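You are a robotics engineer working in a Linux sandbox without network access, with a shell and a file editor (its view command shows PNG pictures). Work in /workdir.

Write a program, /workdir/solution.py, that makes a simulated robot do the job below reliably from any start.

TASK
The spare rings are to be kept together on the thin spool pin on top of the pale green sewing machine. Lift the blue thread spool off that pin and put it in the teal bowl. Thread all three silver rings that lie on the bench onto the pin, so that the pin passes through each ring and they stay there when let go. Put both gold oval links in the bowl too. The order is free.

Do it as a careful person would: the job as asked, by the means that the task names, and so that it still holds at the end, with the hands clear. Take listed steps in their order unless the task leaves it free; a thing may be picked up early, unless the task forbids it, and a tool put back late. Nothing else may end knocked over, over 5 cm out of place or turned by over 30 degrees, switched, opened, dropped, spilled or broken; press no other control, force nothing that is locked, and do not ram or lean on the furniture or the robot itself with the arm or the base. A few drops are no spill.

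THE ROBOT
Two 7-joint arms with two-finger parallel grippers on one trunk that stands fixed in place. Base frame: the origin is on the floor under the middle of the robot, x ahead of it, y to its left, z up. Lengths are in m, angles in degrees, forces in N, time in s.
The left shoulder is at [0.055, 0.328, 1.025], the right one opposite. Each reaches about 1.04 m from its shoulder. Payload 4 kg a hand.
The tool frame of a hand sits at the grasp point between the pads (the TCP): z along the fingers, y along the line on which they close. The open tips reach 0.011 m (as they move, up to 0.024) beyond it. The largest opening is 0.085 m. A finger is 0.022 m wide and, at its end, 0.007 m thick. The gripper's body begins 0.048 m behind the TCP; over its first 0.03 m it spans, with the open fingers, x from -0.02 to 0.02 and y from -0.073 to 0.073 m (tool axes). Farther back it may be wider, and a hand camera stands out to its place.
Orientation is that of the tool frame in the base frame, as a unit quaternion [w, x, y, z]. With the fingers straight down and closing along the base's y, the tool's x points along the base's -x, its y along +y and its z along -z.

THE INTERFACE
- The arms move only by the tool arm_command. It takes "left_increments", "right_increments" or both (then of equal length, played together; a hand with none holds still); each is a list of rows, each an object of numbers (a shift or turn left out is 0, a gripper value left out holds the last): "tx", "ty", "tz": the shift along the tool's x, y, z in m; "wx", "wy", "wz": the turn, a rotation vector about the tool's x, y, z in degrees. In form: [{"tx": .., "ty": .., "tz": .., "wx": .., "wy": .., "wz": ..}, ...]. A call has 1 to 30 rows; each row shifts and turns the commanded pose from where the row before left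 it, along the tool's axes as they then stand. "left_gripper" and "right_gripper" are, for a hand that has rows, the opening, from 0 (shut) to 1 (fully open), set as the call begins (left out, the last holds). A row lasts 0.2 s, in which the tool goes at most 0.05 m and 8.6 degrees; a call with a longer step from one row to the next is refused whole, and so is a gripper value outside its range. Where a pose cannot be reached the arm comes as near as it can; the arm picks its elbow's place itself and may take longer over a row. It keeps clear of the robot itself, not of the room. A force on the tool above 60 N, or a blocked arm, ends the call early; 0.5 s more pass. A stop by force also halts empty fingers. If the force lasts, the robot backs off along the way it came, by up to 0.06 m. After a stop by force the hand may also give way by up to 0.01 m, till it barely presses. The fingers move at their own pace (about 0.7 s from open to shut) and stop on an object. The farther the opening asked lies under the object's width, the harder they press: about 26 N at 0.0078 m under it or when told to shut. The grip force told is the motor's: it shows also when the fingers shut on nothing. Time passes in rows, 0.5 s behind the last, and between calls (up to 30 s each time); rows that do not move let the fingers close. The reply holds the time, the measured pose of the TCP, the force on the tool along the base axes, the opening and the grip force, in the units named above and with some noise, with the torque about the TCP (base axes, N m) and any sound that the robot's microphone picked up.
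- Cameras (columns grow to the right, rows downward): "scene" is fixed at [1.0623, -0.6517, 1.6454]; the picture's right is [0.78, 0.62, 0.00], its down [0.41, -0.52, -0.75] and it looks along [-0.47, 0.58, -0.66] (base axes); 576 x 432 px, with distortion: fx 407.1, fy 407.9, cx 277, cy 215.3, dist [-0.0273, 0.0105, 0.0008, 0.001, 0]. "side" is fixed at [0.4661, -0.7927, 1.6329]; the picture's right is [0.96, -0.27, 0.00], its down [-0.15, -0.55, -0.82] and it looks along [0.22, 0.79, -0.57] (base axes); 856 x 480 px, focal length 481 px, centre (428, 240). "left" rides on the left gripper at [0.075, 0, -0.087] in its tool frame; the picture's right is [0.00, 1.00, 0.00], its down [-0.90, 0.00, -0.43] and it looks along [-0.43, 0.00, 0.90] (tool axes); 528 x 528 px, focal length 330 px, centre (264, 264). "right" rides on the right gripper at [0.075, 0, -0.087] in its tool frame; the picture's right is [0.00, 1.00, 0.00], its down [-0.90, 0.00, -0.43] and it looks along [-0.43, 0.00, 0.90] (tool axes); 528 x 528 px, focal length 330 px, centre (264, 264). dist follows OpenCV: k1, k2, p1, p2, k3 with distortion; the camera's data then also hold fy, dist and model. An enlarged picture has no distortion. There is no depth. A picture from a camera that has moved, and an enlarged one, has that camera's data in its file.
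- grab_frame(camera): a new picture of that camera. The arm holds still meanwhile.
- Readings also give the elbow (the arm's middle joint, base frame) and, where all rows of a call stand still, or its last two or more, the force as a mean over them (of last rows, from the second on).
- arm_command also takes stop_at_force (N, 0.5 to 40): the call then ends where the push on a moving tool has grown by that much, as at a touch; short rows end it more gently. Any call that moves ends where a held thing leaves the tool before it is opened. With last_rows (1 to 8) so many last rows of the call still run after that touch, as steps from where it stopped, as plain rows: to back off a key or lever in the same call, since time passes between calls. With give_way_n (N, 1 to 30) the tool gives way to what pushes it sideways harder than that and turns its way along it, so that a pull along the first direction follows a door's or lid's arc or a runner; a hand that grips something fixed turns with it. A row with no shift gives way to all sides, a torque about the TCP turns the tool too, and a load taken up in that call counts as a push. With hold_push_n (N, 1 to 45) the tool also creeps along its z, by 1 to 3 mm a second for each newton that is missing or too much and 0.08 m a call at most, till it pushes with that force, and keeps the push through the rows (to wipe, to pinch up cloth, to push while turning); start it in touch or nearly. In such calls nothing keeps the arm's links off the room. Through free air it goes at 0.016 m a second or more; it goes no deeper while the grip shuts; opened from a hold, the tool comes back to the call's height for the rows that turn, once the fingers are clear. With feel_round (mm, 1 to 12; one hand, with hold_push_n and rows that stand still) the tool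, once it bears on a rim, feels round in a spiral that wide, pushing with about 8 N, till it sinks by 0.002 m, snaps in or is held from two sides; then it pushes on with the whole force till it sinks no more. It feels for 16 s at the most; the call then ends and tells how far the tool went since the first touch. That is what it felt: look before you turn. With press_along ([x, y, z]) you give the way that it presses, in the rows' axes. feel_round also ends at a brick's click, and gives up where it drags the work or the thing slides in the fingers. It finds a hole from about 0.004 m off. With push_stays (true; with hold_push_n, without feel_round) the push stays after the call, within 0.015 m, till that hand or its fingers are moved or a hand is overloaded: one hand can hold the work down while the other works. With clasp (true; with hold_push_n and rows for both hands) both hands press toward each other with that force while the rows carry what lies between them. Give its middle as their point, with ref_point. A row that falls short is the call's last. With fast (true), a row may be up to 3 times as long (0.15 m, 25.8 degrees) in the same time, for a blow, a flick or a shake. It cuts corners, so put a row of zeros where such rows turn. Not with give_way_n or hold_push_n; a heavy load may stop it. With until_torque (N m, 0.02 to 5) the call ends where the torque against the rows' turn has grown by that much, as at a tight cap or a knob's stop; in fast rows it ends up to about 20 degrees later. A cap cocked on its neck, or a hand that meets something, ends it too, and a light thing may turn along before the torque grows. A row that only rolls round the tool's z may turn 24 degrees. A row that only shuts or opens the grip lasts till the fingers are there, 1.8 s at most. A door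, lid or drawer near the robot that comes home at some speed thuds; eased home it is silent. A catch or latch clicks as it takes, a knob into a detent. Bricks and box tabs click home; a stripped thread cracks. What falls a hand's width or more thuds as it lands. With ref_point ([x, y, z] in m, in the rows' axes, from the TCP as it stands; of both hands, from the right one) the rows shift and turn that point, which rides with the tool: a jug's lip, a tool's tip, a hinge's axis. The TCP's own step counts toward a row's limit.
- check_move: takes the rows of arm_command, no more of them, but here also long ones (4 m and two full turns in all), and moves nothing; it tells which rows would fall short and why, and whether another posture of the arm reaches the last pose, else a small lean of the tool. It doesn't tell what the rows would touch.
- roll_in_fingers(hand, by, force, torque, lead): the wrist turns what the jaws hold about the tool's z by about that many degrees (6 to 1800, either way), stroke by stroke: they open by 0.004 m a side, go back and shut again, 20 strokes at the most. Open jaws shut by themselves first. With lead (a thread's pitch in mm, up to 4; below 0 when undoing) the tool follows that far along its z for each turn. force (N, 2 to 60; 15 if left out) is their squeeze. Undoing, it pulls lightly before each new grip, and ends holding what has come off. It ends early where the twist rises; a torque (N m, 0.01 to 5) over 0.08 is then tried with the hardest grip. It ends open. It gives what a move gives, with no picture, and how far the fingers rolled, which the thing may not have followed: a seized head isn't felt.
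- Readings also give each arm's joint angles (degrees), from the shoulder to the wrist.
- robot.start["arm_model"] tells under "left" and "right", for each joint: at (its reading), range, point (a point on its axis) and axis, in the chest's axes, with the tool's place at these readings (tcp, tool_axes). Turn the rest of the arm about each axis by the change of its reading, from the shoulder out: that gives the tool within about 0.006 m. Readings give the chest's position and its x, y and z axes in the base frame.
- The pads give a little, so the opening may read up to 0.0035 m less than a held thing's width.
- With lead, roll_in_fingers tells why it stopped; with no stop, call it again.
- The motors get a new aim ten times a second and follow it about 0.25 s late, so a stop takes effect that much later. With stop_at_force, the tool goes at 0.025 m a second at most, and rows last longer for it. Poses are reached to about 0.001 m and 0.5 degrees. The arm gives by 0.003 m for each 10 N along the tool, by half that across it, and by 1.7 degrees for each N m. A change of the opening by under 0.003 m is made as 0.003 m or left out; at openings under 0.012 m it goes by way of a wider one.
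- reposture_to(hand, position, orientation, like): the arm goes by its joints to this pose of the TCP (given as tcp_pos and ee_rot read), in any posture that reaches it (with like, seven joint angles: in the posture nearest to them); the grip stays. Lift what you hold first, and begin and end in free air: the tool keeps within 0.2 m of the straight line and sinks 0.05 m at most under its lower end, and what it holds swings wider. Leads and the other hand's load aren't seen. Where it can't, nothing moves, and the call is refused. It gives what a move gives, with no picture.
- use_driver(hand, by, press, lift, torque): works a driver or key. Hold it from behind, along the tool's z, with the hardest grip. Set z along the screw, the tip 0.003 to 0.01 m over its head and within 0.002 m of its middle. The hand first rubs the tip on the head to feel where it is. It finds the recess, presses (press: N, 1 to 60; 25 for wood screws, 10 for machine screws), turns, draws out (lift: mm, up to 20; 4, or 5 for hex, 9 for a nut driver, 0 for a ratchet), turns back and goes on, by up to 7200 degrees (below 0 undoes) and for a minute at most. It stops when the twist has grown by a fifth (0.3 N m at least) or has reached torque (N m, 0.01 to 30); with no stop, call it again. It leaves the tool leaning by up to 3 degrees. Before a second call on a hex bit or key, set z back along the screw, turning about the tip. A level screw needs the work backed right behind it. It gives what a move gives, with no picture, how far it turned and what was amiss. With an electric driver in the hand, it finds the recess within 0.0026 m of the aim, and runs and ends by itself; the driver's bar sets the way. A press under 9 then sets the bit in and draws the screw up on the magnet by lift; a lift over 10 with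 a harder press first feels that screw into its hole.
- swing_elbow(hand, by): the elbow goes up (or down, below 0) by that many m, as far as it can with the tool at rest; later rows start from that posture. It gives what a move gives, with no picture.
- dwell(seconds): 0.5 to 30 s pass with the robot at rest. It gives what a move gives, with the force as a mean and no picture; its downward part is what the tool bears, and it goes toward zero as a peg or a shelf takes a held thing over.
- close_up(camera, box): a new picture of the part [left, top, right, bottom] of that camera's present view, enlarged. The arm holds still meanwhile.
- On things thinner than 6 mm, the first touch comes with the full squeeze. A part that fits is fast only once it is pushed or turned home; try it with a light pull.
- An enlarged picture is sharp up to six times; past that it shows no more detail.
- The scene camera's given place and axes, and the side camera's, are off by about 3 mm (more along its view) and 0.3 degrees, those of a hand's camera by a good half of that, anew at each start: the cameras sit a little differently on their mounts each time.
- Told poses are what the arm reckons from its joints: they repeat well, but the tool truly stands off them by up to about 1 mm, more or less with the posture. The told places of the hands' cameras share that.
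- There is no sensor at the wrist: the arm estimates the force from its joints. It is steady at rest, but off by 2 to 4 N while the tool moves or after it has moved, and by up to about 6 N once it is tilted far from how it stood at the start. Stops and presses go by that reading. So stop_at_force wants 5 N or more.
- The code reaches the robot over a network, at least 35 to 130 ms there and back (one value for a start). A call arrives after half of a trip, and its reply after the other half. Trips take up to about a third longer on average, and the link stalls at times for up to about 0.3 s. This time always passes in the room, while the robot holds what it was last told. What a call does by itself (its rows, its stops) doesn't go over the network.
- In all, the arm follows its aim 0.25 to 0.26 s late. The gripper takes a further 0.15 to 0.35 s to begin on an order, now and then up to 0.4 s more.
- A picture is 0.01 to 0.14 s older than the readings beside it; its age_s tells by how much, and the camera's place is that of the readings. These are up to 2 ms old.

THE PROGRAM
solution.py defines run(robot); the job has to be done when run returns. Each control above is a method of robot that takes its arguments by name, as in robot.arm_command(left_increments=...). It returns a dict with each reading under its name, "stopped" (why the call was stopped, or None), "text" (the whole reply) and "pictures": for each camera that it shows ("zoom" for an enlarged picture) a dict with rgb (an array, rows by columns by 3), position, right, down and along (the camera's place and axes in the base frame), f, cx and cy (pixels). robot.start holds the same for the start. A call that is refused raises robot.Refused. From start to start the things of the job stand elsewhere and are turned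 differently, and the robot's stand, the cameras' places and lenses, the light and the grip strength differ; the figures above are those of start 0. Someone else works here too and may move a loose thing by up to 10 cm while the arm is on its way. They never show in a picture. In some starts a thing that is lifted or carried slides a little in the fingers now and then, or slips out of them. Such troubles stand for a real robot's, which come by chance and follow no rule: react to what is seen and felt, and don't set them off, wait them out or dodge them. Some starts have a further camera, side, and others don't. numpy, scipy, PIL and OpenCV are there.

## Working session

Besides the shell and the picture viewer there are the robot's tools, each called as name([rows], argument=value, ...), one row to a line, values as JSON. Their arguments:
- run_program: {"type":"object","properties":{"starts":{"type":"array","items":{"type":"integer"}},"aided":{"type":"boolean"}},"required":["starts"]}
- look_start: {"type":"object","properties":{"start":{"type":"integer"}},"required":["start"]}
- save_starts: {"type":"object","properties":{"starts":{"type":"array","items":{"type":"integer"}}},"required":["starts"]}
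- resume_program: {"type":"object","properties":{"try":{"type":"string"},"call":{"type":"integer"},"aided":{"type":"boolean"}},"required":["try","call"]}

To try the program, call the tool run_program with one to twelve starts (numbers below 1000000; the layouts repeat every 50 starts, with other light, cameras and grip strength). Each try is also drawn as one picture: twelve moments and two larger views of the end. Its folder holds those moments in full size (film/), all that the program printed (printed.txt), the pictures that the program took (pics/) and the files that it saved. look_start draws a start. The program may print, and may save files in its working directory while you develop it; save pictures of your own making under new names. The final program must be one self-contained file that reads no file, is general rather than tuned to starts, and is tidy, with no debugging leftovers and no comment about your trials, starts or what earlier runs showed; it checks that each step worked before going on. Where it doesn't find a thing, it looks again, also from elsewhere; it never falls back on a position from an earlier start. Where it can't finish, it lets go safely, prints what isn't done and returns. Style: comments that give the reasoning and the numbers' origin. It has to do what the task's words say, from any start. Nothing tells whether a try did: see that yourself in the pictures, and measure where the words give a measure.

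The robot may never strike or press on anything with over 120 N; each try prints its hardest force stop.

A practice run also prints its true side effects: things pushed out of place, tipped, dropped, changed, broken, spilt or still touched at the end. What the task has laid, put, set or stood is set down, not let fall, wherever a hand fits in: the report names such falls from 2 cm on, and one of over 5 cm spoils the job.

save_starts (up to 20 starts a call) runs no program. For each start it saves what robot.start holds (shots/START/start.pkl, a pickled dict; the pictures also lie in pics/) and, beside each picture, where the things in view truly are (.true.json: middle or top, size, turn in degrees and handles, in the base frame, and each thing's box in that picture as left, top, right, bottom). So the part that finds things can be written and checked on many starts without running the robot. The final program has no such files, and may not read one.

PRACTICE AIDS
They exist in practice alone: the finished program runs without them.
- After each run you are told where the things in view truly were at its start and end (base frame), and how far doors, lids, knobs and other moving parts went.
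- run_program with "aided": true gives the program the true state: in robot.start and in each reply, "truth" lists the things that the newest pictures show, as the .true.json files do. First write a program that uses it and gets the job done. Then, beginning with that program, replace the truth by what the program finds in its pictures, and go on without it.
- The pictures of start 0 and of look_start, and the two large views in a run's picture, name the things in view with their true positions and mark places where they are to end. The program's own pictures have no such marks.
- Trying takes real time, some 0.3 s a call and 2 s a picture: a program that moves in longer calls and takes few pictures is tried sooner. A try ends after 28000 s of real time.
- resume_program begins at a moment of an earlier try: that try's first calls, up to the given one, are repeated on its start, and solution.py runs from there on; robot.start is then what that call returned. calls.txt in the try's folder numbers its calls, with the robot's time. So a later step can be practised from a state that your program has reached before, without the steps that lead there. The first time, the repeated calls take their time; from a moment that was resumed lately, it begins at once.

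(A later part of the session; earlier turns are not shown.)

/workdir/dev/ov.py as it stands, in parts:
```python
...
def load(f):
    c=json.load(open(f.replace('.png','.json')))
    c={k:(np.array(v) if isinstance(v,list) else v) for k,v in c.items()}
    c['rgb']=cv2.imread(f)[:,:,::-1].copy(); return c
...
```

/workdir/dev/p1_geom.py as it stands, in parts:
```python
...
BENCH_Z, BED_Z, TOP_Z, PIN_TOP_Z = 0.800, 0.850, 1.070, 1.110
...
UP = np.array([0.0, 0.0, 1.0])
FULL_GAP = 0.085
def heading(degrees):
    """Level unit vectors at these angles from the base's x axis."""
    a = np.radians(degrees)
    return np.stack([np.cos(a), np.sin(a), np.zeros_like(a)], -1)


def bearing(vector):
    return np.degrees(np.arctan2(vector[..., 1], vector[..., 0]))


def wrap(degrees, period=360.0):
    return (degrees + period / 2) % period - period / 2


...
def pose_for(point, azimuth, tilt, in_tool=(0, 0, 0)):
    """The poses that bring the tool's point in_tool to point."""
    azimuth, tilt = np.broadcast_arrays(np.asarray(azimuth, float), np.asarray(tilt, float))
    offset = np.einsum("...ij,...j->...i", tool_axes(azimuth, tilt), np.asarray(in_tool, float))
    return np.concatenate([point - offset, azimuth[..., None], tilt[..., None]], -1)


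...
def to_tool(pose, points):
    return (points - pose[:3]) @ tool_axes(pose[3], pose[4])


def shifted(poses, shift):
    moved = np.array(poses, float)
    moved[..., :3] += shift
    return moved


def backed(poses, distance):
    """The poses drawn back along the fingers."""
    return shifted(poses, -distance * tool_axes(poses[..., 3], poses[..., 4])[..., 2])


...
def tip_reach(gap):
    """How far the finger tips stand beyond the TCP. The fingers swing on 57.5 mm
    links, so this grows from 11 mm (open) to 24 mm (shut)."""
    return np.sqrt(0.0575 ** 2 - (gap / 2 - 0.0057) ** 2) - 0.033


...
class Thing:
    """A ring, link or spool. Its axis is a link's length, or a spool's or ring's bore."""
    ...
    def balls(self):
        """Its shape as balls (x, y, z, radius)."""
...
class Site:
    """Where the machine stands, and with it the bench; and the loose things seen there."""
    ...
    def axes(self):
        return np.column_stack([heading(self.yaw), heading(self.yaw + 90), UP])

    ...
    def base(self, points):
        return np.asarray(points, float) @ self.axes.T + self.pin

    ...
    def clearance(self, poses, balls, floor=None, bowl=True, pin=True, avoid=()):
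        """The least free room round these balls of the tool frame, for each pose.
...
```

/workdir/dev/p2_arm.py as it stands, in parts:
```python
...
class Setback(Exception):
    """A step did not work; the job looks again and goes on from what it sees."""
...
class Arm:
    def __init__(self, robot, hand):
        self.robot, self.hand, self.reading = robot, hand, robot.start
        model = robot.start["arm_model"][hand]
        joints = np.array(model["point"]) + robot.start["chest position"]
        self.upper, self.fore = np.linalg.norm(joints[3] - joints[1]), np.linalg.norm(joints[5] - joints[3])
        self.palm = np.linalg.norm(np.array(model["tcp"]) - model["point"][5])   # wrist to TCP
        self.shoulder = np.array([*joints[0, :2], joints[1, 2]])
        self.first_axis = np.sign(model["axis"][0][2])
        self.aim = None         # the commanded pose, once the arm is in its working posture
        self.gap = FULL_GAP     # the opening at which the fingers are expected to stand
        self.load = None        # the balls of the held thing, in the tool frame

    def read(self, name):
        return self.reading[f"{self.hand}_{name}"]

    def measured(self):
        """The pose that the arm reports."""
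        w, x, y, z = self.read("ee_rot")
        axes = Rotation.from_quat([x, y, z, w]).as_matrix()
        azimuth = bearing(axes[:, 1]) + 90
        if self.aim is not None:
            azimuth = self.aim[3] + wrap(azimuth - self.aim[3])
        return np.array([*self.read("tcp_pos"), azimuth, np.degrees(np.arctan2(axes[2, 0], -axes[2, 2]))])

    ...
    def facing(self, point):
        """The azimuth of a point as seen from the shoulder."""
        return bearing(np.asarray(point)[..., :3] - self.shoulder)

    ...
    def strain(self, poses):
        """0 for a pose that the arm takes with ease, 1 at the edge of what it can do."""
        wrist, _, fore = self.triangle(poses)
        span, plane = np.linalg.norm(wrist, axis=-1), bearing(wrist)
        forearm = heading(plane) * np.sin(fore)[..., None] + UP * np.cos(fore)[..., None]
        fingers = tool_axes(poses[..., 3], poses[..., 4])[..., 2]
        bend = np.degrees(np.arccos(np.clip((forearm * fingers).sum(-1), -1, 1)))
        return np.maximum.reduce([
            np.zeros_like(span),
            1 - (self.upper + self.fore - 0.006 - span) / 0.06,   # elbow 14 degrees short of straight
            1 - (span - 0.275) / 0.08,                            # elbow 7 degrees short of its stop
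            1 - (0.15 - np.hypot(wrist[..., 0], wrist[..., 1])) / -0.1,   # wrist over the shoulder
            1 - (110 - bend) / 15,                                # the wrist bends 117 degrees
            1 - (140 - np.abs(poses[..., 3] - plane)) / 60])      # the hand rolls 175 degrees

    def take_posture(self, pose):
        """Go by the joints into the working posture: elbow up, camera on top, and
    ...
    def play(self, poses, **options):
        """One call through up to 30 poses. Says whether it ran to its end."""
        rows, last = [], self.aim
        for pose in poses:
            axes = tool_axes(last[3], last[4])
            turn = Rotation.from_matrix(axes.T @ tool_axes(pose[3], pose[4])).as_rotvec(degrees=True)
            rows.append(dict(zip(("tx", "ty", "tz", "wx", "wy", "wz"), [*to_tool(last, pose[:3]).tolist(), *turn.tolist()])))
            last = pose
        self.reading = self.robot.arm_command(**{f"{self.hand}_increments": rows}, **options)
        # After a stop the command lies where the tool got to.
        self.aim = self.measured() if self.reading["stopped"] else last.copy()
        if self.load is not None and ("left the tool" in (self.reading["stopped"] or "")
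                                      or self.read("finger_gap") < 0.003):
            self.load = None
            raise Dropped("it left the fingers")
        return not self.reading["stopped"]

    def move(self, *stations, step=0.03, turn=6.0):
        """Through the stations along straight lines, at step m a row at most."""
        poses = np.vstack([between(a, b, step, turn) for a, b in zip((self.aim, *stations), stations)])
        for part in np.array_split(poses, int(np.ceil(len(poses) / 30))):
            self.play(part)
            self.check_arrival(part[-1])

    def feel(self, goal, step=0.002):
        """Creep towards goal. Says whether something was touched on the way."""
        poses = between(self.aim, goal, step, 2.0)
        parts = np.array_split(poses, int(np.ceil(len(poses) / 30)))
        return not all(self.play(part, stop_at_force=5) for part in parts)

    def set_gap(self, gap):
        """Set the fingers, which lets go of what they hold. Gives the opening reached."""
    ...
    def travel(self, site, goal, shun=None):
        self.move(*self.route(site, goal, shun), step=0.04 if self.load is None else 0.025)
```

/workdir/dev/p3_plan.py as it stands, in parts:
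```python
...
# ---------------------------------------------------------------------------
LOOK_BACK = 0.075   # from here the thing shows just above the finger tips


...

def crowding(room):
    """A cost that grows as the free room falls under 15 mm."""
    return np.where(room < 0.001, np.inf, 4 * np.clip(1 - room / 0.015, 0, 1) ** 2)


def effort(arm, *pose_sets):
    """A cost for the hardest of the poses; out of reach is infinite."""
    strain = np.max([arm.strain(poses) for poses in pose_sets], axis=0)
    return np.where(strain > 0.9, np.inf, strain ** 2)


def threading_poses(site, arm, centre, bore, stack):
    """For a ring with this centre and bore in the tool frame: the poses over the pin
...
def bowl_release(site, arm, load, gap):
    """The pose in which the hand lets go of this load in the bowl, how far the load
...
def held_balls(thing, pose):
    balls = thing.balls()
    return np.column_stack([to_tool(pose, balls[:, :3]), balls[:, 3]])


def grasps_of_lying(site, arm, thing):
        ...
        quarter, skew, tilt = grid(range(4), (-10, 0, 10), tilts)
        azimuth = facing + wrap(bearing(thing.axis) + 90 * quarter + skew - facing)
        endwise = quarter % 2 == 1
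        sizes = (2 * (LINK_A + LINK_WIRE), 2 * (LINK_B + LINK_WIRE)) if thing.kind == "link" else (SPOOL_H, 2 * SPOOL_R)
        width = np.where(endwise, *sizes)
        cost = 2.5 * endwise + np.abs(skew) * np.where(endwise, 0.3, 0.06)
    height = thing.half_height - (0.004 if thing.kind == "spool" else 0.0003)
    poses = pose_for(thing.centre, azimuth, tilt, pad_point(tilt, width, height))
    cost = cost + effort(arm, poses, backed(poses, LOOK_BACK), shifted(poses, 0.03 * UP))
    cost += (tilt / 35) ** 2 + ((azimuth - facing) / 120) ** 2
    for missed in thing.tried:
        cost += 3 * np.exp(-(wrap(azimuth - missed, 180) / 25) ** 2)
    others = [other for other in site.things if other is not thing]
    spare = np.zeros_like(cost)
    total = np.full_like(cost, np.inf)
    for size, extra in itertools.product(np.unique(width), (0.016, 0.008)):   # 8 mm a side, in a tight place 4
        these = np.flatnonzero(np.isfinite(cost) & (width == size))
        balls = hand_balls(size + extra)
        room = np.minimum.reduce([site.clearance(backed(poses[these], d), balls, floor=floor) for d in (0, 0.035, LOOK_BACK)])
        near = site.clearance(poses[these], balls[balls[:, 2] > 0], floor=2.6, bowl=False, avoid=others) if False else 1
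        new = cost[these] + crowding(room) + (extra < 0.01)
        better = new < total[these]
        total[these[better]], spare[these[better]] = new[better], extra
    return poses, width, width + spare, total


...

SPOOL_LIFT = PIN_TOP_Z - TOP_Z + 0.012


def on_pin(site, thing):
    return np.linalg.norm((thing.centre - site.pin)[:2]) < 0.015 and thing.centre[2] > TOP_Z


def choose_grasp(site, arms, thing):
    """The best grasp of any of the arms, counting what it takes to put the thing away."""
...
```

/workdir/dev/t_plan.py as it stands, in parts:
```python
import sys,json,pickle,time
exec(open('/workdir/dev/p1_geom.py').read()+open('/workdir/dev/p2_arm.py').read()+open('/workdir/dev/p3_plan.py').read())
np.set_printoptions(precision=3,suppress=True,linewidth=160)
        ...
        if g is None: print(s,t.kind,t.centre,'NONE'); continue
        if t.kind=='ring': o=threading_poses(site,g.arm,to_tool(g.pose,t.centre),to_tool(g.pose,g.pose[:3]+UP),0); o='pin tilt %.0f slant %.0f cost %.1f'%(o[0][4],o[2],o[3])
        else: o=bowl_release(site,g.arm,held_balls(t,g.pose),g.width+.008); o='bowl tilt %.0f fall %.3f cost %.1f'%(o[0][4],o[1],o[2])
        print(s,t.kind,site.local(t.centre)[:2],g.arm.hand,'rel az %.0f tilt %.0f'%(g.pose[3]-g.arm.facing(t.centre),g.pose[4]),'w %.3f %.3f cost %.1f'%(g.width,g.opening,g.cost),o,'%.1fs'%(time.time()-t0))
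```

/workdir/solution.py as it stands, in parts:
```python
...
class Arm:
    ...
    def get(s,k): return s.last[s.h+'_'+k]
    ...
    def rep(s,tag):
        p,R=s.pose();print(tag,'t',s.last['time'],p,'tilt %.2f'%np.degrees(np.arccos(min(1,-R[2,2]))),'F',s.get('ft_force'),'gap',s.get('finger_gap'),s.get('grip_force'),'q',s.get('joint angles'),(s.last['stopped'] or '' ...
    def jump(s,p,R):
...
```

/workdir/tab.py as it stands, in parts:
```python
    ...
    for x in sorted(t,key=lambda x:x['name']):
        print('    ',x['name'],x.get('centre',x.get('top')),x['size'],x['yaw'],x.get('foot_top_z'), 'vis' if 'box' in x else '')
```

```bash
cd /workdir; python3 - <<'E'
import re
s=open('dev/p2_arm.py').read()
s=s.replace("""        self.aim = None         # the commanded pose, once the arm is in its working posture
        self.gap = FULL_GAP     # the opening at which the fingers are expected to stand
""","""        self.aim = np.zeros(5)  # the commanded pose
        self.aim = self.measured()
        self.gap = self.read("finger_gap")
""")
s=s.replace("""        azimuth = bearing(axes[:, 1]) + 90
        if self.aim is not None:
            azimuth = self.aim[3] + wrap(azimuth - self.aim[3])
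""","""        azimuth = self.aim[3] + wrap(bearing(axes[:, 1]) + 90 - self.aim[3])
""")
s=s.replace("""            1 - (0.15 - np.hypot(wrist[..., 0], wrist[..., 1])) / -0.1,   # wrist over the shoulder
""","""            1 - (np.hypot(wrist[..., 0], wrist[..., 1]) - 0.12) / 0.08,   # wrist over the shoulder
""")
open('dev/p2_arm.py','w').write(s)

s=open('dev/p3_plan.py').read()
s=s.replace("""LOOK_BACK = 0.075   # from here the thing shows just above the finger tips
""","""SPOOL_LIFT = PIN_TOP_Z - TOP_Z + 0.012
""")
s=s.replace("""SPOOL_LIFT = PIN_TOP_Z - TOP_Z + 0.012


def on_pin""","""def on_pin""")
s=s.replace("""def crowding(room):""","""def look_pose(poses):
    \"\"\"Where the hand stops for a close look before a grasp: the thing shows just
    above the finger tips, and these are still higher than the bowl's rim.\"\"\"
    return shifted(backed(poses, 0.065), 0.035 * UP)


def crowding(room):""")
s=s.replace("effort(arm, poses, backed(poses, LOOK_BACK), shifted(poses, 0.03 * UP))","effort(arm, poses, look_pose(poses), shifted(poses, 0.03 * UP))")
s=s.replace("""        room = np.minimum.reduce([site.clearance(backed(poses[these], d), balls, floor=floor) for d in (0, 0.035, LOOK_BACK)])
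        near = site.clearance(poses[these], balls[balls[:, 2] > 0], floor=2.6, bowl=False, avoid=others) if False else 1
""","""        there, before = poses[these], look_pose(poses[these])
        room = np.minimum.reduce([site.clearance(there + share * (before - there), balls, floor=floor, avoid=others)
                                  for share in (0, 0.15, 0.5, 1)])
""")
open('dev/p3_plan.py','w').write(s)
E
cat > dev/p4_truth.py <<'E'


import json, time
np.set_printoptions(precision=4, suppress=True, linewidth=170)
KINDS = {'harness ring': 'ring', 'hook link': 'link', 'thread spool': 'spool'}


class Eyes:
    def __init__(self, robot):
        self.robot, self.log = robot, []

    def shot(self, camera, tag, arm=None):
        r = self.robot.grab_frame(camera=camera)
        self.log.append(dict(tag=tag, camera=camera, taken=r.get('taken'), truth=r['truth'], aim=None if arm is None else arm.aim.tolist(), gap=None if arm is None else arm.gap))
        json.dump(self.log, open('shots.json', 'w'), default=str)
        self.truth = r['truth']
        return r['truth']

    def site(self):
        T = self.robot.start['truth']
        P = [x for x in T if x['name'] == 'spool pin'][0]
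        return Site(P['top'], P['yaw'] + 90)

    def things(self, T):
        out = []
        for x in T:
            k = KINDS.get(x['name'])
            if k and 'centre' in x:
                lying = k == 'link' or (k == 'spool' and x['foot_top_z'][1] - x['foot_top_z'][0] < 0.038)
                t = Thing(k, np.array(x['centre'], float), heading(float(x['yaw'])) if lying else UP)
                t.raw = x
                out.append(t)
        return out

    def look(self, site, arm, tag):
        T = self.shot(arm.hand, tag, arm)
        for x in T:
            if x['name'] == 'bowl' and 'centre' in x:
                b = np.array([*x['centre'][:2], BENCH_Z])
                if site.bowl is not None and np.linalg.norm(b - site.bowl) > 0.003: print('   BOWL MOVED', site.bowl, b)
                site.bowl = b
        return self.things(T)
E
cat > dev/p5_job.py <<'E'


# ---------------------------------------------------------------------------
# The job
# ---------------------------------------------------------------------------
WANTED = {"link": 2, "spool": 1, "ring": 3}


class Job:
    def __init__(self, robot):
        self.robot, self.eyes = robot, Eyes(robot)
        self.arms = [Arm(robot, "left"), Arm(robot, "right")]
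        self.done = dict.fromkeys(WANTED, 0)
        self.site = None

    def say(self, arm, tag):
        print(f'  {tag}: t {arm.reading["time"]:.1f} {arm.hand}', arm.measured(), 'gap', arm.read("finger_gap"), 'F', arm.read("ft_force"), 'q', arm.read("joint angles"), (arm.reading["stopped"] or "")[:60])

    def parking(self, arm):
        azimuth = 35 * np.sign(arm.shoulder[1])
        return np.array([*(arm.shoulder + 0.38 * heading(azimuth))[:2], 1.19, azimuth, 25])

    def take_over(self, arm):
        """Park the other arm, so that this one has the bench to itself."""
        for other in self.arms:
            if other is not arm and np.abs(other.aim - self.parking(other)).max() > 0.01:
                other.travel(self.site, self.parking(other))

    def prepare(self):
        for arm in self.arms:
            arm.move(shifted(arm.aim, 0.07 * UP))
            arm.take_posture(self.parking(arm))
            self.say(arm, 'posture')
        self.site = self.eyes.site()

    def survey(self):
        site, found = self.site, []
        for v in (-0.2, 0.2):
            point = site.base([-0.30, v, 1.15])
            poses = [pose_for(point, site.yaw, 30.0) for arm in self.arms]
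            arm = min(self.arms, key=lambda arm: arm.strain(poses[0]) + abs(wrap(arm.facing(point) - site.yaw)) / 90)
            self.take_over(arm)
            arm.travel(site, poses[0])
            arm.set_gap(FULL_GAP)
            self.say(arm, 'survey')
            for thing in self.eyes.look(site, arm, 'survey'):
                if not any(np.linalg.norm(thing.centre - other.centre) < 0.004 for other in found):
                    found.append(thing)
        site.things = [thing for thing in found if not self.is_home(thing)]
        print('SURVEY', [(t.kind, t.centre) for t in site.things])

    def is_home(self, thing):
        if thing.kind == "ring":
            return on_pin(self.site, thing)
        return np.linalg.norm((thing.centre - self.site.bowl)[:2]) < 0.05

    def approach(self, thing):
        """Bring a hand before the thing and see it from there; follow it if it was moved."""
        site = self.site
        for _ in range(4):
            t0 = time.time()
            grasp = choose_grasp(site, self.arms, thing)
            if grasp is None:
                raise Setback(f"no grasp for the {thing.kind}")
            arm = grasp.arm
            print('GRASP', thing.kind, thing.centre, arm.hand, grasp.pose, grasp.width, grasp.opening, 'cost %.1f' % grasp.cost, '%.1fs' % (time.time() - t0))
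            self.take_over(arm)
            arm.set_gap(grasp.opening)
            arm.travel(site, look_pose(grasp.pose))
            self.say(arm, 'look')
            bowl = site.bowl.copy()
            seen = [t for t in self.eyes.look(site, arm, 'pre ' + thing.kind) if t.kind == thing.kind and not self.is_home(t)]
            if not seen:
                raise Setback(f"the {thing.kind} is gone")
            new = min(seen, key=lambda t: np.linalg.norm(t.centre - thing.centre))
            shift = new.centre - thing.centre
            turn = wrap(bearing(new.axis) - bearing(thing.axis), 180)
            thing.centre, thing.axis = new.centre, new.axis
            if np.linalg.norm(shift) < 0.006 and abs(turn) < 10 and np.linalg.norm(bowl - site.bowl) < 0.006:
                grasp.pose = shifted(grasp.pose, shift * [1, 1, 0])
                return grasp
            print('   MOVED', shift, turn)
        raise Setback(f"the {thing.kind} keeps moving")

    def pick(self, thing):
        site = self.site
        grasp = self.approach(thing)
        arm, pose = grasp.arm, grasp.pose
        thing.tried.append(pose[3])
        if on_pin(site, thing):
            arm.move(backed(pose, 0.05), pose, step=0.015)
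            self.eyes.look(site, arm, 'at spool')
        else:
            # The tips come forward as they shut, so open they touch down that much lower.
            stretch = (tip_reach(grasp.width) - tip_reach(arm.gap)) * np.cos(np.radians(pose[4]))
            arm.move(shifted(pose, 0.012 * UP), step=0.02)
            seen = self.eyes.look(site, arm, 'hover ' + thing.kind)
            d = min([np.linalg.norm(t.centre - thing.centre) for t in seen] + [1])
            if d > 0.004: print('   MOVED LATE', d); raise Setback('moved late')
            if thing.kind == "spool":
                arm.feel(pose)
            else:
                arm.move(shifted(pose, 0.003 * UP), step=0.005)
                touched = arm.feel(shifted(pose, -(stretch + 0.005) * UP), step=0.001)
                self.say(arm, 'touch')
                error = arm.measured()[2] + stretch - pose[2] + 0.0003
                print('   touch error %.4f' % error, touched)
                pose = shifted(pose, error * UP)
                arm.move(pose)
        self.say(arm, 'at')
        gap = arm.set_gap(0)
        self.say(arm, 'shut')
        if not grasp.width - 0.005 < gap < grasp.width + 0.003:
            arm.set_gap(grasp.opening)
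            arm.move(look_pose(pose))
            raise Setback(f"the jaws shut to {gap * 1000:.0f} mm on the {thing.kind}")
        arm.load = held_balls(thing, pose)
        site.things.remove(thing)
        self.report(arm, thing, 'gripped')
        if on_pin(site, thing):
            arm.move(shifted(pose, SPOOL_LIFT * UP), step=0.008)
        else:
            arm.move(shifted(pose, 0.012 * UP), step=0.006)
            arm.move(look_pose(pose), step=0.02)
        self.say(arm, 'lifted')
        self.report(arm, thing, 'lifted')
        return arm, pose

    def report(self, arm, thing, tag):
        seen = [t for t in self.eyes.look(self.site, arm, tag + ' ' + thing.kind) if t.kind == thing.kind]
        if seen:
            t = min(seen, key=lambda t: np.linalg.norm(t.centre - arm.aim[:3]))
            print('   in hand', tag, to_tool(arm.measured(), t.centre), 'at', t.centre, 'tilt', t.raw.get('tilt'), t.raw.get('foot_top_z'), 'yaw', t.raw.get('yaw'))
            return t

    def into_bowl(self, arm, thing):
        site = self.site
        for _ in range(3):
            bowl = site.bowl.copy()
            pose, fall, cost = bowl_release(site, arm, arm.load, arm.gap + 0.010)
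            print('   release', pose, 'fall %.3f cost %.1f' % (fall, cost))
            above = backed(pose, 0.085)
            arm.travel(site, above)
            self.say(arm, 'over bowl')
            self.report(arm, thing, 'over bowl')
            if np.linalg.norm(site.bowl - bowl) < 0.01:
                break
        pose = shifted(pose, site.bowl - bowl)
        arm.move(backed(pose, 0.03), step=0.015)
        if arm.feel(pose, step=0.003):
            self.say(arm, 'touched in bowl')
        self.report(arm, thing, 'in bowl')
        arm.set_gap(arm.gap + 0.010)
        self.say(arm, 'released')
        arm.move(backed(pose, 0.085), step=0.015)
        self.report(arm, thing, 'after bowl')

    def onto_pin(self, arm, thing, pose):
        site = self.site
        centre, bore = to_tool(pose, thing.centre), to_tool(pose, pose[:3] + UP)
        over, down, slant, cost = threading_poses(site, arm, centre, bore, 0.0)
        print('   thread', over, 'slant %.0f' % slant)
        arm.travel(site, over)
        self.say(arm, 'over pin')
        t = self.report(arm, thing, 'over pin')
        if t is not None:
            over, down, slant, cost = threading_poses(site, arm, to_tool(arm.measured(), t.centre), bore, 0.0)
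            arm.move(over, step=0.01)
        touched = arm.feel(down, step=0.004)
        self.say(arm, 'down')
        print('   stack %.4f' % (arm.measured()[2] - down[2]), touched)
        self.report(arm, thing, 'on pin')
        arm.set_gap(arm.gap + 0.014)
        arm.move(shifted(arm.aim, 0.006 * UP), step=0.004)
        arm.move(shifted(backed(arm.aim, 0.06), 0.02 * UP), step=0.015)
        self.report(arm, thing, 'after pin')

    def work(self):
        self.prepare()
        self.survey()
        for _ in range(14):
            todo = sorted(self.site.things, key=lambda thing: (list(WANTED).index(thing.kind), len(thing.tried)))
            if not todo:
                break
            thing = todo[0]
            try:
                arm, pose = self.pick(thing)
                if thing.kind == "ring":
                    self.onto_pin(arm, thing, pose)
                else:
                    self.into_bowl(arm, thing)
                self.done[thing.kind] += 1
            except Setback as setback:
                print('SETBACK', thing.kind, setback)
                for arm in self.arms:
                    self.say(arm, 'state')
                    if arm.load is not None: print('STILL HELD'); return
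                if 'no grasp' in str(setback):
                    self.site.things.remove(thing); continue
                self.survey()
        self.take_over(None)
        print('DONE', self.done)


def run(robot):
    Job(robot).work()
E
cat > dev/mk.sh <<'E'
#!/bin/bash
cd /workdir/dev; cat "$@" > ../solution.py; python3 -m py_compile ../solution.py
E
chmod +x dev/mk.sh; dev/mk.sh p1_geom.py p2_arm.py p3_plan.py p4_truth.py p5_job.py; python3 dev/t_plan.py 0
```

```text
0 link [-0.323  0.08 ] right rel az 21 tilt -5 w 0.025 0.041 cost 0.2 bowl tilt 10 fall 0.003 cost 0.1 2.0s
0 link [-0.208  0.249] left rel az 41 tilt 10 w 0.025 0.041 cost 0.3 bowl tilt 0 fall 0.003 cost 0.1 1.0s
0 ring [-0.011 -0.233] right rel az 0 tilt 35 w 0.042 0.058 cost 1.6 pin tilt 52 slant 17 cost 0.6 0.3s
0 ring [-0.262 -0.142] right rel az 0 tilt 35 w 0.042 0.058 cost 1.6 pin tilt 52 slant 17 cost 0.6 1.6s
0 ring [-0.121 -0.223] right rel az 0 tilt 35 w 0.042 0.058 cost 1.6 pin tilt 52 slant 17 cost 0.6 0.8s
0 spool [0. 0.] right rel az 0 tilt 56 w 0.032 0.056 cost 0.8 bowl tilt 10 fall 0.001 cost 0.1 1.2s
```

run_program(starts=[0], aided=true)

```text
start 0: the program ran to its end; ended at 212 s after 113 calls; force stops 0; side effects: none; picture: runs/008_start0/film.png
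truly, at the start (base frame, m): thread spool middle [0.885, -0.05, 1.092], turned -90.0 degrees; bowl middle [0.557, 0.167, 0.831], turned -84.0 degrees; harness ring middle [0.874, -0.283, 0.803], turned -85.0 degrees; spool pin top [0.885, -0.05, 1.07], turned -90.0 degrees; harness ring middle [0.623, -0.192, 0.803], turned 32.0 degrees; harness ring middle [0.764, -0.273, 0.803], turned -154.0 degrees; hook link middle [0.562, 0.03, 0.802], turned 57.0 degrees; hook link middle [0.677, 0.199, 0.802], turned 29.0 degrees
truly, at the end (base frame, m): 
truly, parts that move: sewing machine hand wheel turns from 0 (shut) to 360 (open) degrees: -0 at the start, -0 to -0 on the way, -0 at the end; sewing machine start button slides from 0 (shut) to 3 (open) mm: -0 at the start, -0 to -0 on the way, -0 at the end; presser foot lifter slides from 0 (shut) to 30 (open) mm: 0.3 at the start, 0.3 to 0.3 on the way, 0.3 at the end; ribbon drawer slides from 0 (shut) to 340 (open) mm: 0 at the start, 0 to 0 on the way, 0 at the end
.1412] gap 0.0408 F [0.9, 0.6, 0.3] q [27.5, 55.9, -12.1, 59.3, 11.1, 65.6, 21.1] 
  shut: t 156.8 right [ 0.5912  0.0119  0.8251 60.0012  0.1412] gap 0.0 F [0.8, 0.3, 0.9] q [27.5, 55.9, -12.1, 59.2, 11.0, 65.7, 21.1] 
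SETBACK link the jaws shut to 0 mm on the link
  state: t 142.8 left [ 0.371   0.5472  1.1902 35.0424 25.0582] gap 0.0852 F [-0.8, -0.7, -1.7] q [-34.5, -8.9, 0.5, 93.4, 0.0, 70.3, 0.1] 
  state: t 159.5 right [ 0.592   0.0109  0.9252 60.0012  0.1412] gap 0.0408 F [1.7, 1.2, -1.0] q [27.7, 50.7, -12.6, 50.9, 10.0, 79.0, 22.3] 
  survey: t 164.2 right [ 0.584  -0.25    1.1494  0.2812 30.2693] gap 0.0852 F [0.5, 1.4, -1.0] q [11.6, 8.6, -0.3, 85.8, 6.9, 56.0, -14.0] 
  survey: t 173.0 left [ 0.5844  0.1507  1.1503  0.03   30.3796] gap 0.0852 F [-1.9, -1.4, -1.0] q [1.4, 16.0, -33.8, 79.1, 27.7, 63.1, -39.5] 
SURVEY [('spool', array([ 0.885, -0.05 ,  1.092])), ('ring', array([ 0.874, -0.283,  0.803])), ('ring', array([ 0.623, -0.192,  0.803])), ('ring', array([ 0.764, -0.273,  0.803])), ('link', array([0.592, 0.011, 0.802])), ('link', array([0.677, 0.199, 0.802]))]
GRASP link [0.592 0.011 0.802] right [ 0.592   0.011   0.8244 60.      0.    ] 0.025 0.041 cost 0.3 1.8s
  look: t 184.2 right [ 0.5922  0.0117  0.9238 59.9022 -0.0572] gap 0.0417 F [-0.2, -0.2, -0.7] q [30.3, 50.6, -6.2, 50.5, 5.0, 79.1, 24.7] 
  touch: t 189.4 right [ 0.5917  0.0115  0.8225 59.845   0.1564] gap 0.0417 F [1.0, -0.5, 0.0] q [30.0, 55.7, -6.1, 59.2, 5.5, 65.3, 24.1] stopped in row 10 (right hand): the force on the tool change
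   touch error 0.0000 True
  at: t 190.2 right [ 0.5925  0.0107  0.8247 60.2573  0.1566] gap 0.0417 F [0.5, 0.2, -0.9] q [29.8, 55.6, -6.2, 59.1, 5.6, 65.5, 24.6] 
  shut: t 192.5 right [ 0.5929  0.0119  0.8279 60.257   0.3548] gap 0.0 F [0.4, 0.1, 3.1] q [29.8, 55.3, -6.3, 59.0, 5.5, 65.6, 24.6] 
SETBACK link the jaws shut to 0 mm on the link
  state: t 178.0 left [ 0.3701  0.5479  1.1908 34.9357 25.0657] gap 0.0852 F [-1.5, -0.8, -1.1] q [-34.4, -8.9, 0.8, 93.4, 0.1, 70.4, 0.2] 
  state: t 195.6 right [ 0.5921  0.011   0.9246 60.2573  0.0575] gap 0.0408 F [0.7, 0.2, -1.5] q [29.9, 50.6, -6.7, 50.4, 5.1, 79.3, 25.1] 
  survey: t 200.2 right [ 0.5856 -0.2503  1.1499  0.     30.0178] gap 0.0852 F [1.6, 0.7, -1.0] q [17.5, 8.8, 6.7, 85.4, 5.5, 56.4, -12.9] 
  survey: t 208.9 left [ 0.5845  0.1493  1.1492 -0.0807 30.2689] gap 0.0852 F [-2.7, 1.6, -2.3] q [1.7, 16.2, -33.7, 79.1, 27.9, 63.1, -39.6] 
SURVEY []
DONE {'link': 0, 'spool': 0, 'ring': 0}
```

```bash
cd /workdir; cut -c1-220 runs/008_start0/printed.txt | head -70; ls runs/008_start0/pics | head -30; python3 -c "
import json
for s in json.load(open('runs/008_start0/shots.json')): print(s['tag'],s['taken'],[t['name'] for t in s['truth']])"
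```

```text
  posture: t 9.5 left [ 0.3713  0.5481  1.19   34.9044 25.1389] gap 0.0852 F [-1.6, -1.6, -2.0] q [-34.7, -8.9, 0.7, 93.5, -0.2, 70.2, 0.5] 
  posture: t 19.1 right [  0.3712  -0.5477   1.1904 -34.9874  25.0977] gap 0.0852 F [0.9, 0.2, -1.1] q [-36.3, -8.8, -0.7, 93.3, -0.6, 70.4, 0.7] 
  survey: t 24.0 right [ 0.5855 -0.2501  1.1502  0.1107 29.9071] gap 0.0852 F [1.2, 1.5, -2.1] q [-9.7, 10.7, -26.9, 84.2, 14.7, 57.8, -20.0] 
  survey: t 32.0 left [ 0.5851  0.151   1.1499  0.0297 30.0179] gap 0.0852 F [-3.0, 0.4, -2.0] q [1.5, 16.3, -33.5, 78.7, 27.4, 63.4, -39.1] 
SURVEY [('spool', array([ 0.885, -0.05 ,  1.092])), ('ring', array([ 0.874, -0.283,  0.803])), ('ring', array([ 0.623, -0.192,  0.803])), ('ring', array([ 0.764, -0.273,  0.803])), ('link', array([0.562, 0.03 , 0.802])),
GRASP link [0.562 0.03  0.802] right [ 0.5624  0.0307  0.8253 57.     -5.    ] 0.025 0.041 cost 0.2 1.9s
  look: t 42.8 right [ 0.5654  0.0361  0.925  57.0299 -5.2317] gap 0.0411 F [0.9, 0.7, 0.1] q [28.1, 56.0, -27.1, 43.3, 23.3, 89.3, 10.5] 
  touch: t 47.6 right [ 0.5624  0.0306  0.8235 57.0279 -5.0764] gap 0.0411 F [0.9, -0.1, 0.1] q [26.1, 60.2, -27.2, 54.5, 25.7, 75.2, 7.3] stopped in row 8 (right hand): the force on the tool changed
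   touch error 0.0001 True
  at: t 48.3 right [ 0.5625  0.0305  0.8251 57.0279 -5.0764] gap 0.0411 F [1.3, 0.0, -1.1] q [26.1, 60.1, -27.2, 54.5, 25.7, 75.3, 7.3] 
  shut: t 50.4 right [ 0.5639  0.0309  0.8291 56.9384 -4.8315] gap 0.0 F [2.6, -0.5, 4.0] q [26.1, 59.8, -27.3, 54.4, 25.7, 75.3, 7.3] 
SETBACK link the jaws shut to 0 mm on the link
  state: t 37.0 left [ 0.3708  0.5483  1.1903 34.7977 25.1465] gap 0.0852 F [-0.2, -2.6, -1.6] q [-34.1, -8.8, 1.2, 93.4, -0.1, 70.4, 0.5] 
  state: t 53.6 right [ 0.565   0.0356  0.9249 56.9296 -4.9782] gap 0.0417 F [1.6, -0.1, -1.8] q [27.9, 55.8, -27.4, 44.0, 23.5, 88.8, 10.2] 
  survey: t 58.5 right [ 0.5847 -0.2506  1.1497 -0.251  30.1286] gap 0.0848 F [1.5, 2.1, -0.9] q [-5.0, 9.9, -20.8, 84.9, 13.0, 57.1, -19.1] 
  survey: t 66.7 left [ 0.5857  0.1503  1.1506  0.1406 30.269 ] gap 0.0852 F [-1.5, 1.3, -1.5] q [2.0, 16.2, -33.1, 78.7, 27.5, 63.2, -39.4] 
SURVEY [('spool', array([ 0.885, -0.05 ,  1.092])), ('ring', array([ 0.874, -0.283,  0.803])), ('ring', array([ 0.623, -0.192,  0.803])), ('ring', array([ 0.764, -0.273,  0.803])), ('link', array([0.561, 0.03 , 0.802])),
GRASP link [0.561 0.03  0.802] right [ 0.5614  0.0307  0.8253 57.     -5.    ] 0.025 0.041 cost 0.2 1.9s
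  look: t 78.0 right [ 0.5646  0.0355  0.9255 57.0369 -4.6741] gap 0.0417 F [1.6, 0.4, -0.9] q [28.8, 54.8, -24.1, 44.9, 20.8, 87.7, 11.3] 
  touch: t 83.1 right [ 0.5619  0.0308  0.8235 57.0326 -4.8753] gap 0.0417 F [0.4, -1.0, 1.0] q [27.7, 59.2, -22.6, 55.3, 21.7, 73.8, 9.2] stopped in row 10 (right hand): the force on the tool change
   touch error 0.0002 True
  at: t 84.6 right [ 0.5613  0.0304  0.8239 57.0369 -4.9299] gap 0.0417 F [0.6, -0.1, 0.2] q [27.7, 59.0, -22.6, 55.6, 21.7, 73.6, 9.1] 
  shut: t 87.2 right [ 0.5625  0.0315  0.8286 57.0408 -4.4729] gap 0.0 F [0.1, 0.4, 5.8] q [27.7, 58.6, -22.7, 55.3, 21.6, 73.8, 9.2] 
SETBACK link the jaws shut to 0 mm on the link
  state: t 71.8 left [ 0.3703  0.5486  1.1897 35.149  25.0507] gap 0.0852 F [-1.1, -0.2, -2.0] q [-34.3, -8.8, 1.0, 93.4, 0.0, 70.4, 0.1] 
  state: t 90.5 right [ 0.5637  0.0356  0.924  57.0326 -4.8753] gap 0.0417 F [0.6, 1.4, -0.7] q [29.2, 54.9, -22.9, 44.7, 19.8, 87.8, 11.8] 
  survey: t 95.6 right [ 0.5841 -0.2502  1.1492 -0.0296 29.9072] gap 0.0852 F [1.5, 1.0, -1.0] q [1.4, 9.4, -13.0, 85.0, 10.8, 57.0, -17.3] 
  survey: t 104.3 left [ 0.5854  0.15    1.1508  0.2212 30.1284] gap 0.0852 F [-3.2, 0.0, -1.7] q [1.9, 16.3, -33.2, 78.5, 27.4, 63.6, -39.4] 
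SURVEY [('spool', array([ 0.885, -0.05 ,  1.092])), ('ring', array([ 0.874, -0.283,  0.803])), ('ring', array([ 0.623, -0.192,  0.803])), ('ring', array([ 0.764, -0.273,  0.803])), ('link', array([0.571, 0.025, 0.802])),
GRASP link [0.571 0.025 0.802] right [ 0.571   0.025   0.8244 56.      0.    ] 0.025 0.041 cost 0.2 1.9s
  look: t 115.7 right [ 0.5708  0.0251  0.9229 55.9494 -0.2562] gap 0.0411 F [0.2, 1.6, -0.7] q [26.9, 50.4, -19.7, 53.4, 15.4, 78.5, 12.9] 
  touch: t 120.5 right [ 0.5706  0.025   0.8225 55.7945  0.    ] gap 0.0411 F [1.1, 0.0, 0.5] q [26.7, 55.6, -18.3, 62.0, 16.6, 64.8, 11.3] stopped in row 8 (right hand): the force on the tool changed
   touch error -0.0000 True
  at: t 121.2 right [ 0.5707  0.0251  0.8249 56.2057  0.1551] gap 0.0411 F [0.9, 0.4, -0.8] q [26.6, 55.4, -18.4, 61.9, 16.7, 65.0, 11.7] 
  shut: t 123.2 right [ 0.5708  0.025   0.8242 56.2056  0.    ] gap 0.0248 F [1.4, 0.7, -0.4] q [26.6, 55.5, -18.4, 61.9, 16.7, 65.0, 11.7] 
   in hand gripped [0.0001 0.0002 0.0222] at [0.571 0.025 0.802] tilt 0 [0.8, 0.804] yaw 56.0
SETBACK link it left the fingers
  state: t 109.5 left [ 0.3709  0.5485  1.1901 35.1254 25.017 ] gap 0.0852 F [-1.0, -1.0, -2.4] q [-34.6, -8.7, 0.8, 93.2, -0.3, 70.5, 0.4] 
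  state: t 125.4 right [ 0.571   0.025   0.8956 56.3065  0.357 ] gap 0.0 F [0.7, 0.7, -0.3] q [26.7, 51.2, -19.1, 57.0, 15.4, 73.7, 13.0] stopped in row 4 (right hand): the held thing left the tool;
  survey: t 130.1 right [ 0.585  -0.2495  1.1503  0.081  30.0177] gap 0.0852 F [0.4, 0.7, -0.6] q [5.9, 9.2, -7.4, 84.9, 9.1, 56.9, -15.8] 
  survey: t 137.3 left [ 0.5849  0.1505  1.1515  0.251  30.1286] gap 0.0852 F [-2.7, -0.5, -1.7] q [1.5, 16.2, -33.7, 78.5, 27.4, 63.6, -39.3] 
SURVEY [('spool', array([ 0.885, -0.05 ,  1.092])), ('ring', array([ 0.874, -0.283,  0.803])), ('ring', array([ 0.623, -0.192,  0.803])), ('ring', array([ 0.764, -0.273,  0.803])), ('link', array([0.592, 0.011, 0.802])),
GRASP link [0.592 0.011 0.802] right [ 0.592   0.011   0.8244 60.      0.    ] 0.025 0.041 cost 0.3 1.7s
  look: t 148.9 right [ 0.5921  0.0116  0.9244 60.2571 -0.5114] gap 0.0408 F [0.4, -0.9, -0.8] q [28.0, 51.5, -12.7, 49.4, 10.3, 80.4, 22.4] 
  touch: t 153.9 right [ 0.5922  0.0109  0.8228 60.0014 -0.2558] gap 0.0408 F [0.8, -0.1, 1.2] q [27.6, 56.4, -12.0, 58.5, 11.1, 66.4, 21.2] stopped in row 9 (right hand): the force on the tool changed
   touch error 0.0002 True
  at: t 154.7 right [ 0.5912  0.0118  0.8248 60.0012  0.1412] gap 0.0408 F [0.9, 0.6, 0.3] q [27.5, 55.9, -12.1, 59.3, 11.1, 65.6, 21.1] 
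  shut: t 156.8 right [ 0.5912  0.0119  0.8251 60.0012  0.1412] gap 0.0 F [0.8, 0.3, 0.9] q [27.5, 55.9, -12.1, 59.2, 11.0, 65.7, 21.1] 
SETBACK link the jaws shut to 0 mm on the link
  state: t 142.8 left [ 0.371   0.5472  1.1902 35.0424 25.0582] gap 0.0852 F [-0.8, -0.7, -1.7] q [-34.5, -8.9, 0.5, 93.4, 0.0, 70.3, 0.1] 
  state: t 159.5 right [ 0.592   0.0109  0.9252 60.0012  0.1412] gap 0.0408 F [1.7, 1.2, -1.0] q [27.7, 50.7, -12.6, 50.9, 10.0, 79.0, 22.3] 
  survey: t 164.2 right [ 0.584  -0.25    1.1494  0.2812 30.2693] gap 0.0852 F [0.5, 1.4, -1.0] q [11.6, 8.6, -0.3, 85.8, 6.9, 56.0, -14.0] 
  survey: t 173.0 left [ 0.5844  0.1507  1.1503  0.03   30.3796] gap 0.0852 F [-1.9, -1.4, -1.0] q [1.4, 16.0, -33.8, 79.1, 27.7, 63.1, -39.5] 
SURVEY [('spool', array([ 0.885, -0.05 ,  1.092])), ('ring', array([ 0.874, -0.283,  0.803])), ('ring', array([ 0.623, -0.192,  0.803])), ('ring', array([ 0.764, -0.273,  0.803])), ('link', array([0.592, 0.011, 0.802])),
GRASP link [0.592 0.011 0.802] right [ 0.592   0.011   0.8244 60.      0.    ] 0.025 0.041 cost 0.3 1.8s
  look: t 184.2 right [ 0.5922  0.0117  0.9238 59.9022 -0.0572] gap 0.0417 F [-0.2, -0.2, -0.7] q [30.3, 50.6, -6.2, 50.5, 5.0, 79.1, 24.7] 
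  touch: t 189.4 right [ 0.5917  0.0115  0.8225 59.845   0.1564] gap 0.0417 F [1.0, -0.5, 0.0] q [30.0, 55.7, -6.1, 59.2, 5.5, 65.3, 24.1] stopped in row 10 (right hand): the force on the tool change
   touch error 0.0000 True
  at: t 190.2 right [ 0.5925  0.0107  0.8247 60.2573  0.1566] gap 0.0417 F [0.5, 0.2, -0.9] q [29.8, 55.6, -6.2, 59.1, 5.6, 65.5, 24.6] 
  shut: t 192.5 right [ 0.5929  0.0119  0.8279 60.257   0.3548] gap 0.0 F [0.4, 0.1, 3.1] q [29.8, 55.3, -6.3, 59.0, 5.5, 65.6, 24.6] 
SETBACK link the jaws shut to 0 mm on the link
  state: t 178.0 left [ 0.3701  0.5479  1.1908 34.9357 25.0657] gap 0.0852 F [-1.5, -0.8, -1.1] q [-34.4, -8.9, 0.8, 93.4, 0.1, 70.4, 0.2] 
  state: t 195.6 right [ 0.5921  0.011   0.9246 60.2573  0.0575] gap 0.0408 F [0.7, 0.2, -1.5] q [29.9, 50.6, -6.7, 50.4, 5.1, 79.3, 25.1] 
  survey: t 200.2 right [ 0.5856 -0.2503  1.1499  0.     30.0178] gap 0.0852 F [1.6, 0.7, -1.0] q [17.5, 8.8, 6.7, 85.4, 5.5, 56.4, -12.9] 
  survey: t 208.9 left [ 0.5845  0.1493  1.1492 -0.0807 30.2689] gap 0.0852 F [-2.7, 1.6, -2.3] q [1.7, 16.2, -33.7, 79.1, 27.9, 63.1, -39.6] 
SURVEY []
DONE {'link': 0, 'spool': 0, 'ring': 0}
000_left.json
000_left.png
000_right.json
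000_right.png
000_scene.json
000_scene.png
000_side.json
000_side.png
009_right.json
009_right.png
015_left.json
015_left.png
021_right.json
021_right.png
023_right.json
023_right.png
035_right.json
035_right.png
041_left.json
041_left.png
047_right.json
047_right.png
049_right.json
049_right.png
062_right.json
062_right.png
067_left.json
067_left.png
073_right.json
073_right.png
survey  ['thread spool', 'bowl', 'harness ring', 'spool pin', 'harness ring', 'harness ring', 'hook link', 'hook link', 'sewing machine hand wheel', 'unsewn rosette', 'sewing machine start button', 'unsewn rosette']
survey  ['thread spool', 'bowl', 'harness ring', 'spool pin', 'harness ring', 'harness ring', 'hook link', 'hook link', 'presser foot lifter', 'sewing machine', 'sewing machine start button']
pre link  ['thread spool', 'bowl', 'harness ring', 'spool pin', 'harness ring', 'harness ring', 'hook link', 'hook link', 'sewing machine start button', 'ribbon drawer', 'sewing machine', 'presser foot lifter', 'sewing machine hand wheel', 'unsewn rosette']
hover link  ['thread spool', 'bowl', 'harness ring', 'spool pin', 'harness ring', 'harness ring', 'hook link', 'hook link', 'ribbon drawer', 'sewing machine start button', 'sewing machine', 'presser foot lifter', 'sewing machine hand wheel', 'unsewn rosette']
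survey  ['thread spool', 'bowl', 'harness ring', 'spool pin', 'harness ring', 'harness ring', 'hook link', 'hook link', 'sewing machine hand wheel', 'unsewn rosette', 'sewing machine start button', 'unsewn rosette']
survey  ['thread spool', 'bowl', 'harness ring', 'spool pin', 'harness ring', 'harness ring', 'hook link', 'hook link', 'presser foot lifter', 'sewing machine', 'sewing machine start button']
pre link  ['thread spool', 'bowl', 'harness ring', 'spool pin', 'harness ring', 'harness ring', 'hook link', 'hook link', 'sewing machine start button', 'ribbon drawer', 'sewing machine', 'presser foot lifter', 'sewing machine hand wheel', 'unsewn rosette']
hover link  ['thread spool', 'bowl', 'harness ring', 'spool pin', 'harness ring', 'harness ring', 'hook link', 'hook link', 'ribbon drawer', 'sewing machine start button', 'sewing machine', 'presser foot lifter', 'sewing machine hand wheel', 'unsewn rosette']
survey  ['thread spool', 'bowl', 'harness ring', 'spool pin', 'harness ring', 'harness ring', 'hook link', 'hook link', 'sewing machine hand wheel', 'unsewn rosette', 'sewing machine start button', 'unsewn rosette']
survey  ['thread spool', 'bowl', 'harness ring', 'spool pin', 'harness ring', 'harness ring', 'hook link', 'hook link', 'presser foot lifter', 'sewing machine', 'sewing machine start button']
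pre link  ['thread spool', 'bowl', 'harness ring', 'spool pin', 'harness ring', 'harness ring', 'hook link', 'hook link', 'sewing machine start button', 'ribbon drawer', 'sewing machine', 'presser foot lifter', 'sewing machine hand wheel', 'unsewn rosette']
hover link  ['thread spool', 'bowl', 'harness ring', 'spool pin', 'harness ring', 'harness ring', 'hook link', 'hook link', 'ribbon drawer', 'sewing machine start button', 'sewing machine', 'presser foot lifter', 'sewing machine hand wheel', 'unsewn rosette']
gripped link  ['thread spool', 'bowl', 'harness ring', 'spool pin', 'harness ring', 'harness ring', 'hook link', 'hook link', 'ribbon drawer', 'sewing machine start button', 'sewing machine', 'presser foot lifter', 'sewing machine hand wheel', 'unsewn rosette']
survey  ['thread spool', 'bowl', 'harness ring', 'spool pin', 'harness ring', 'harness ring', 'hook link', 'hook link', 'sewing machine hand wheel', 'unsewn rosette', 'sewing machine start button', 'unsewn rosette']
survey  ['thread spool', 'bowl', 'harness ring', 'spool pin', 'harness ring', 'harness ring', 'hook link', 'hook link', 'presser foot lifter', 'sewing machine', 'sewing machine start button']
pre link  ['thread spool', 'bowl', 'harness ring', 'spool pin', 'harness ring', 'harness ring', 'hook link', 'hook link', 'sewing machine start button', 'ribbon drawer', 'sewing machine', 'sewing machine hand wheel', 'presser foot lifter', 'unsewn rosette']
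hover link  ['thread spool', 'bowl', 'harness ring', 'spool pin', 'harness ring', 'harness ring', 'hook link', 'hook link', 'ribbon drawer', 'sewing machine start button', 'sewing machine', 'presser foot lifter', 'sewing machine hand wheel', 'unsewn rosette']
survey  ['thread spool', 'bowl', 'harness ring', 'spool pin', 'harness ring', 'harness ring', 'hook link', 'hook link', 'sewing machine hand wheel', 'unsewn rosette', 'sewing machine start button', 'unsewn rosette']
survey  ['thread spool', 'bowl', 'harness ring', 'spool pin', 'harness ring', 'harness ring', 'hook link', 'hook link', 'presser foot lifter', 'sewing machine', 'sewing machine start button']
pre link  ['thread spool', 'bowl', 'harness ring', 'spool pin', 'harness ring', 'harness ring', 'hook link', 'hook link', 'sewing machine start button', 'ribbon drawer', 'sewing machine', 'sewing machine hand wheel', 'presser foot lifter', 'unsewn rosette']
hover link  ['thread spool', 'bowl', 'harness ring', 'spool pin', 'harness ring', 'harness ring', 'hook link', 'hook link', 'ribbon drawer', 'sewing machine start button', 'sewing machine', 'presser foot lifter', 'sewing machine hand wheel', 'unsewn rosette']
survey  []
survey  []
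```

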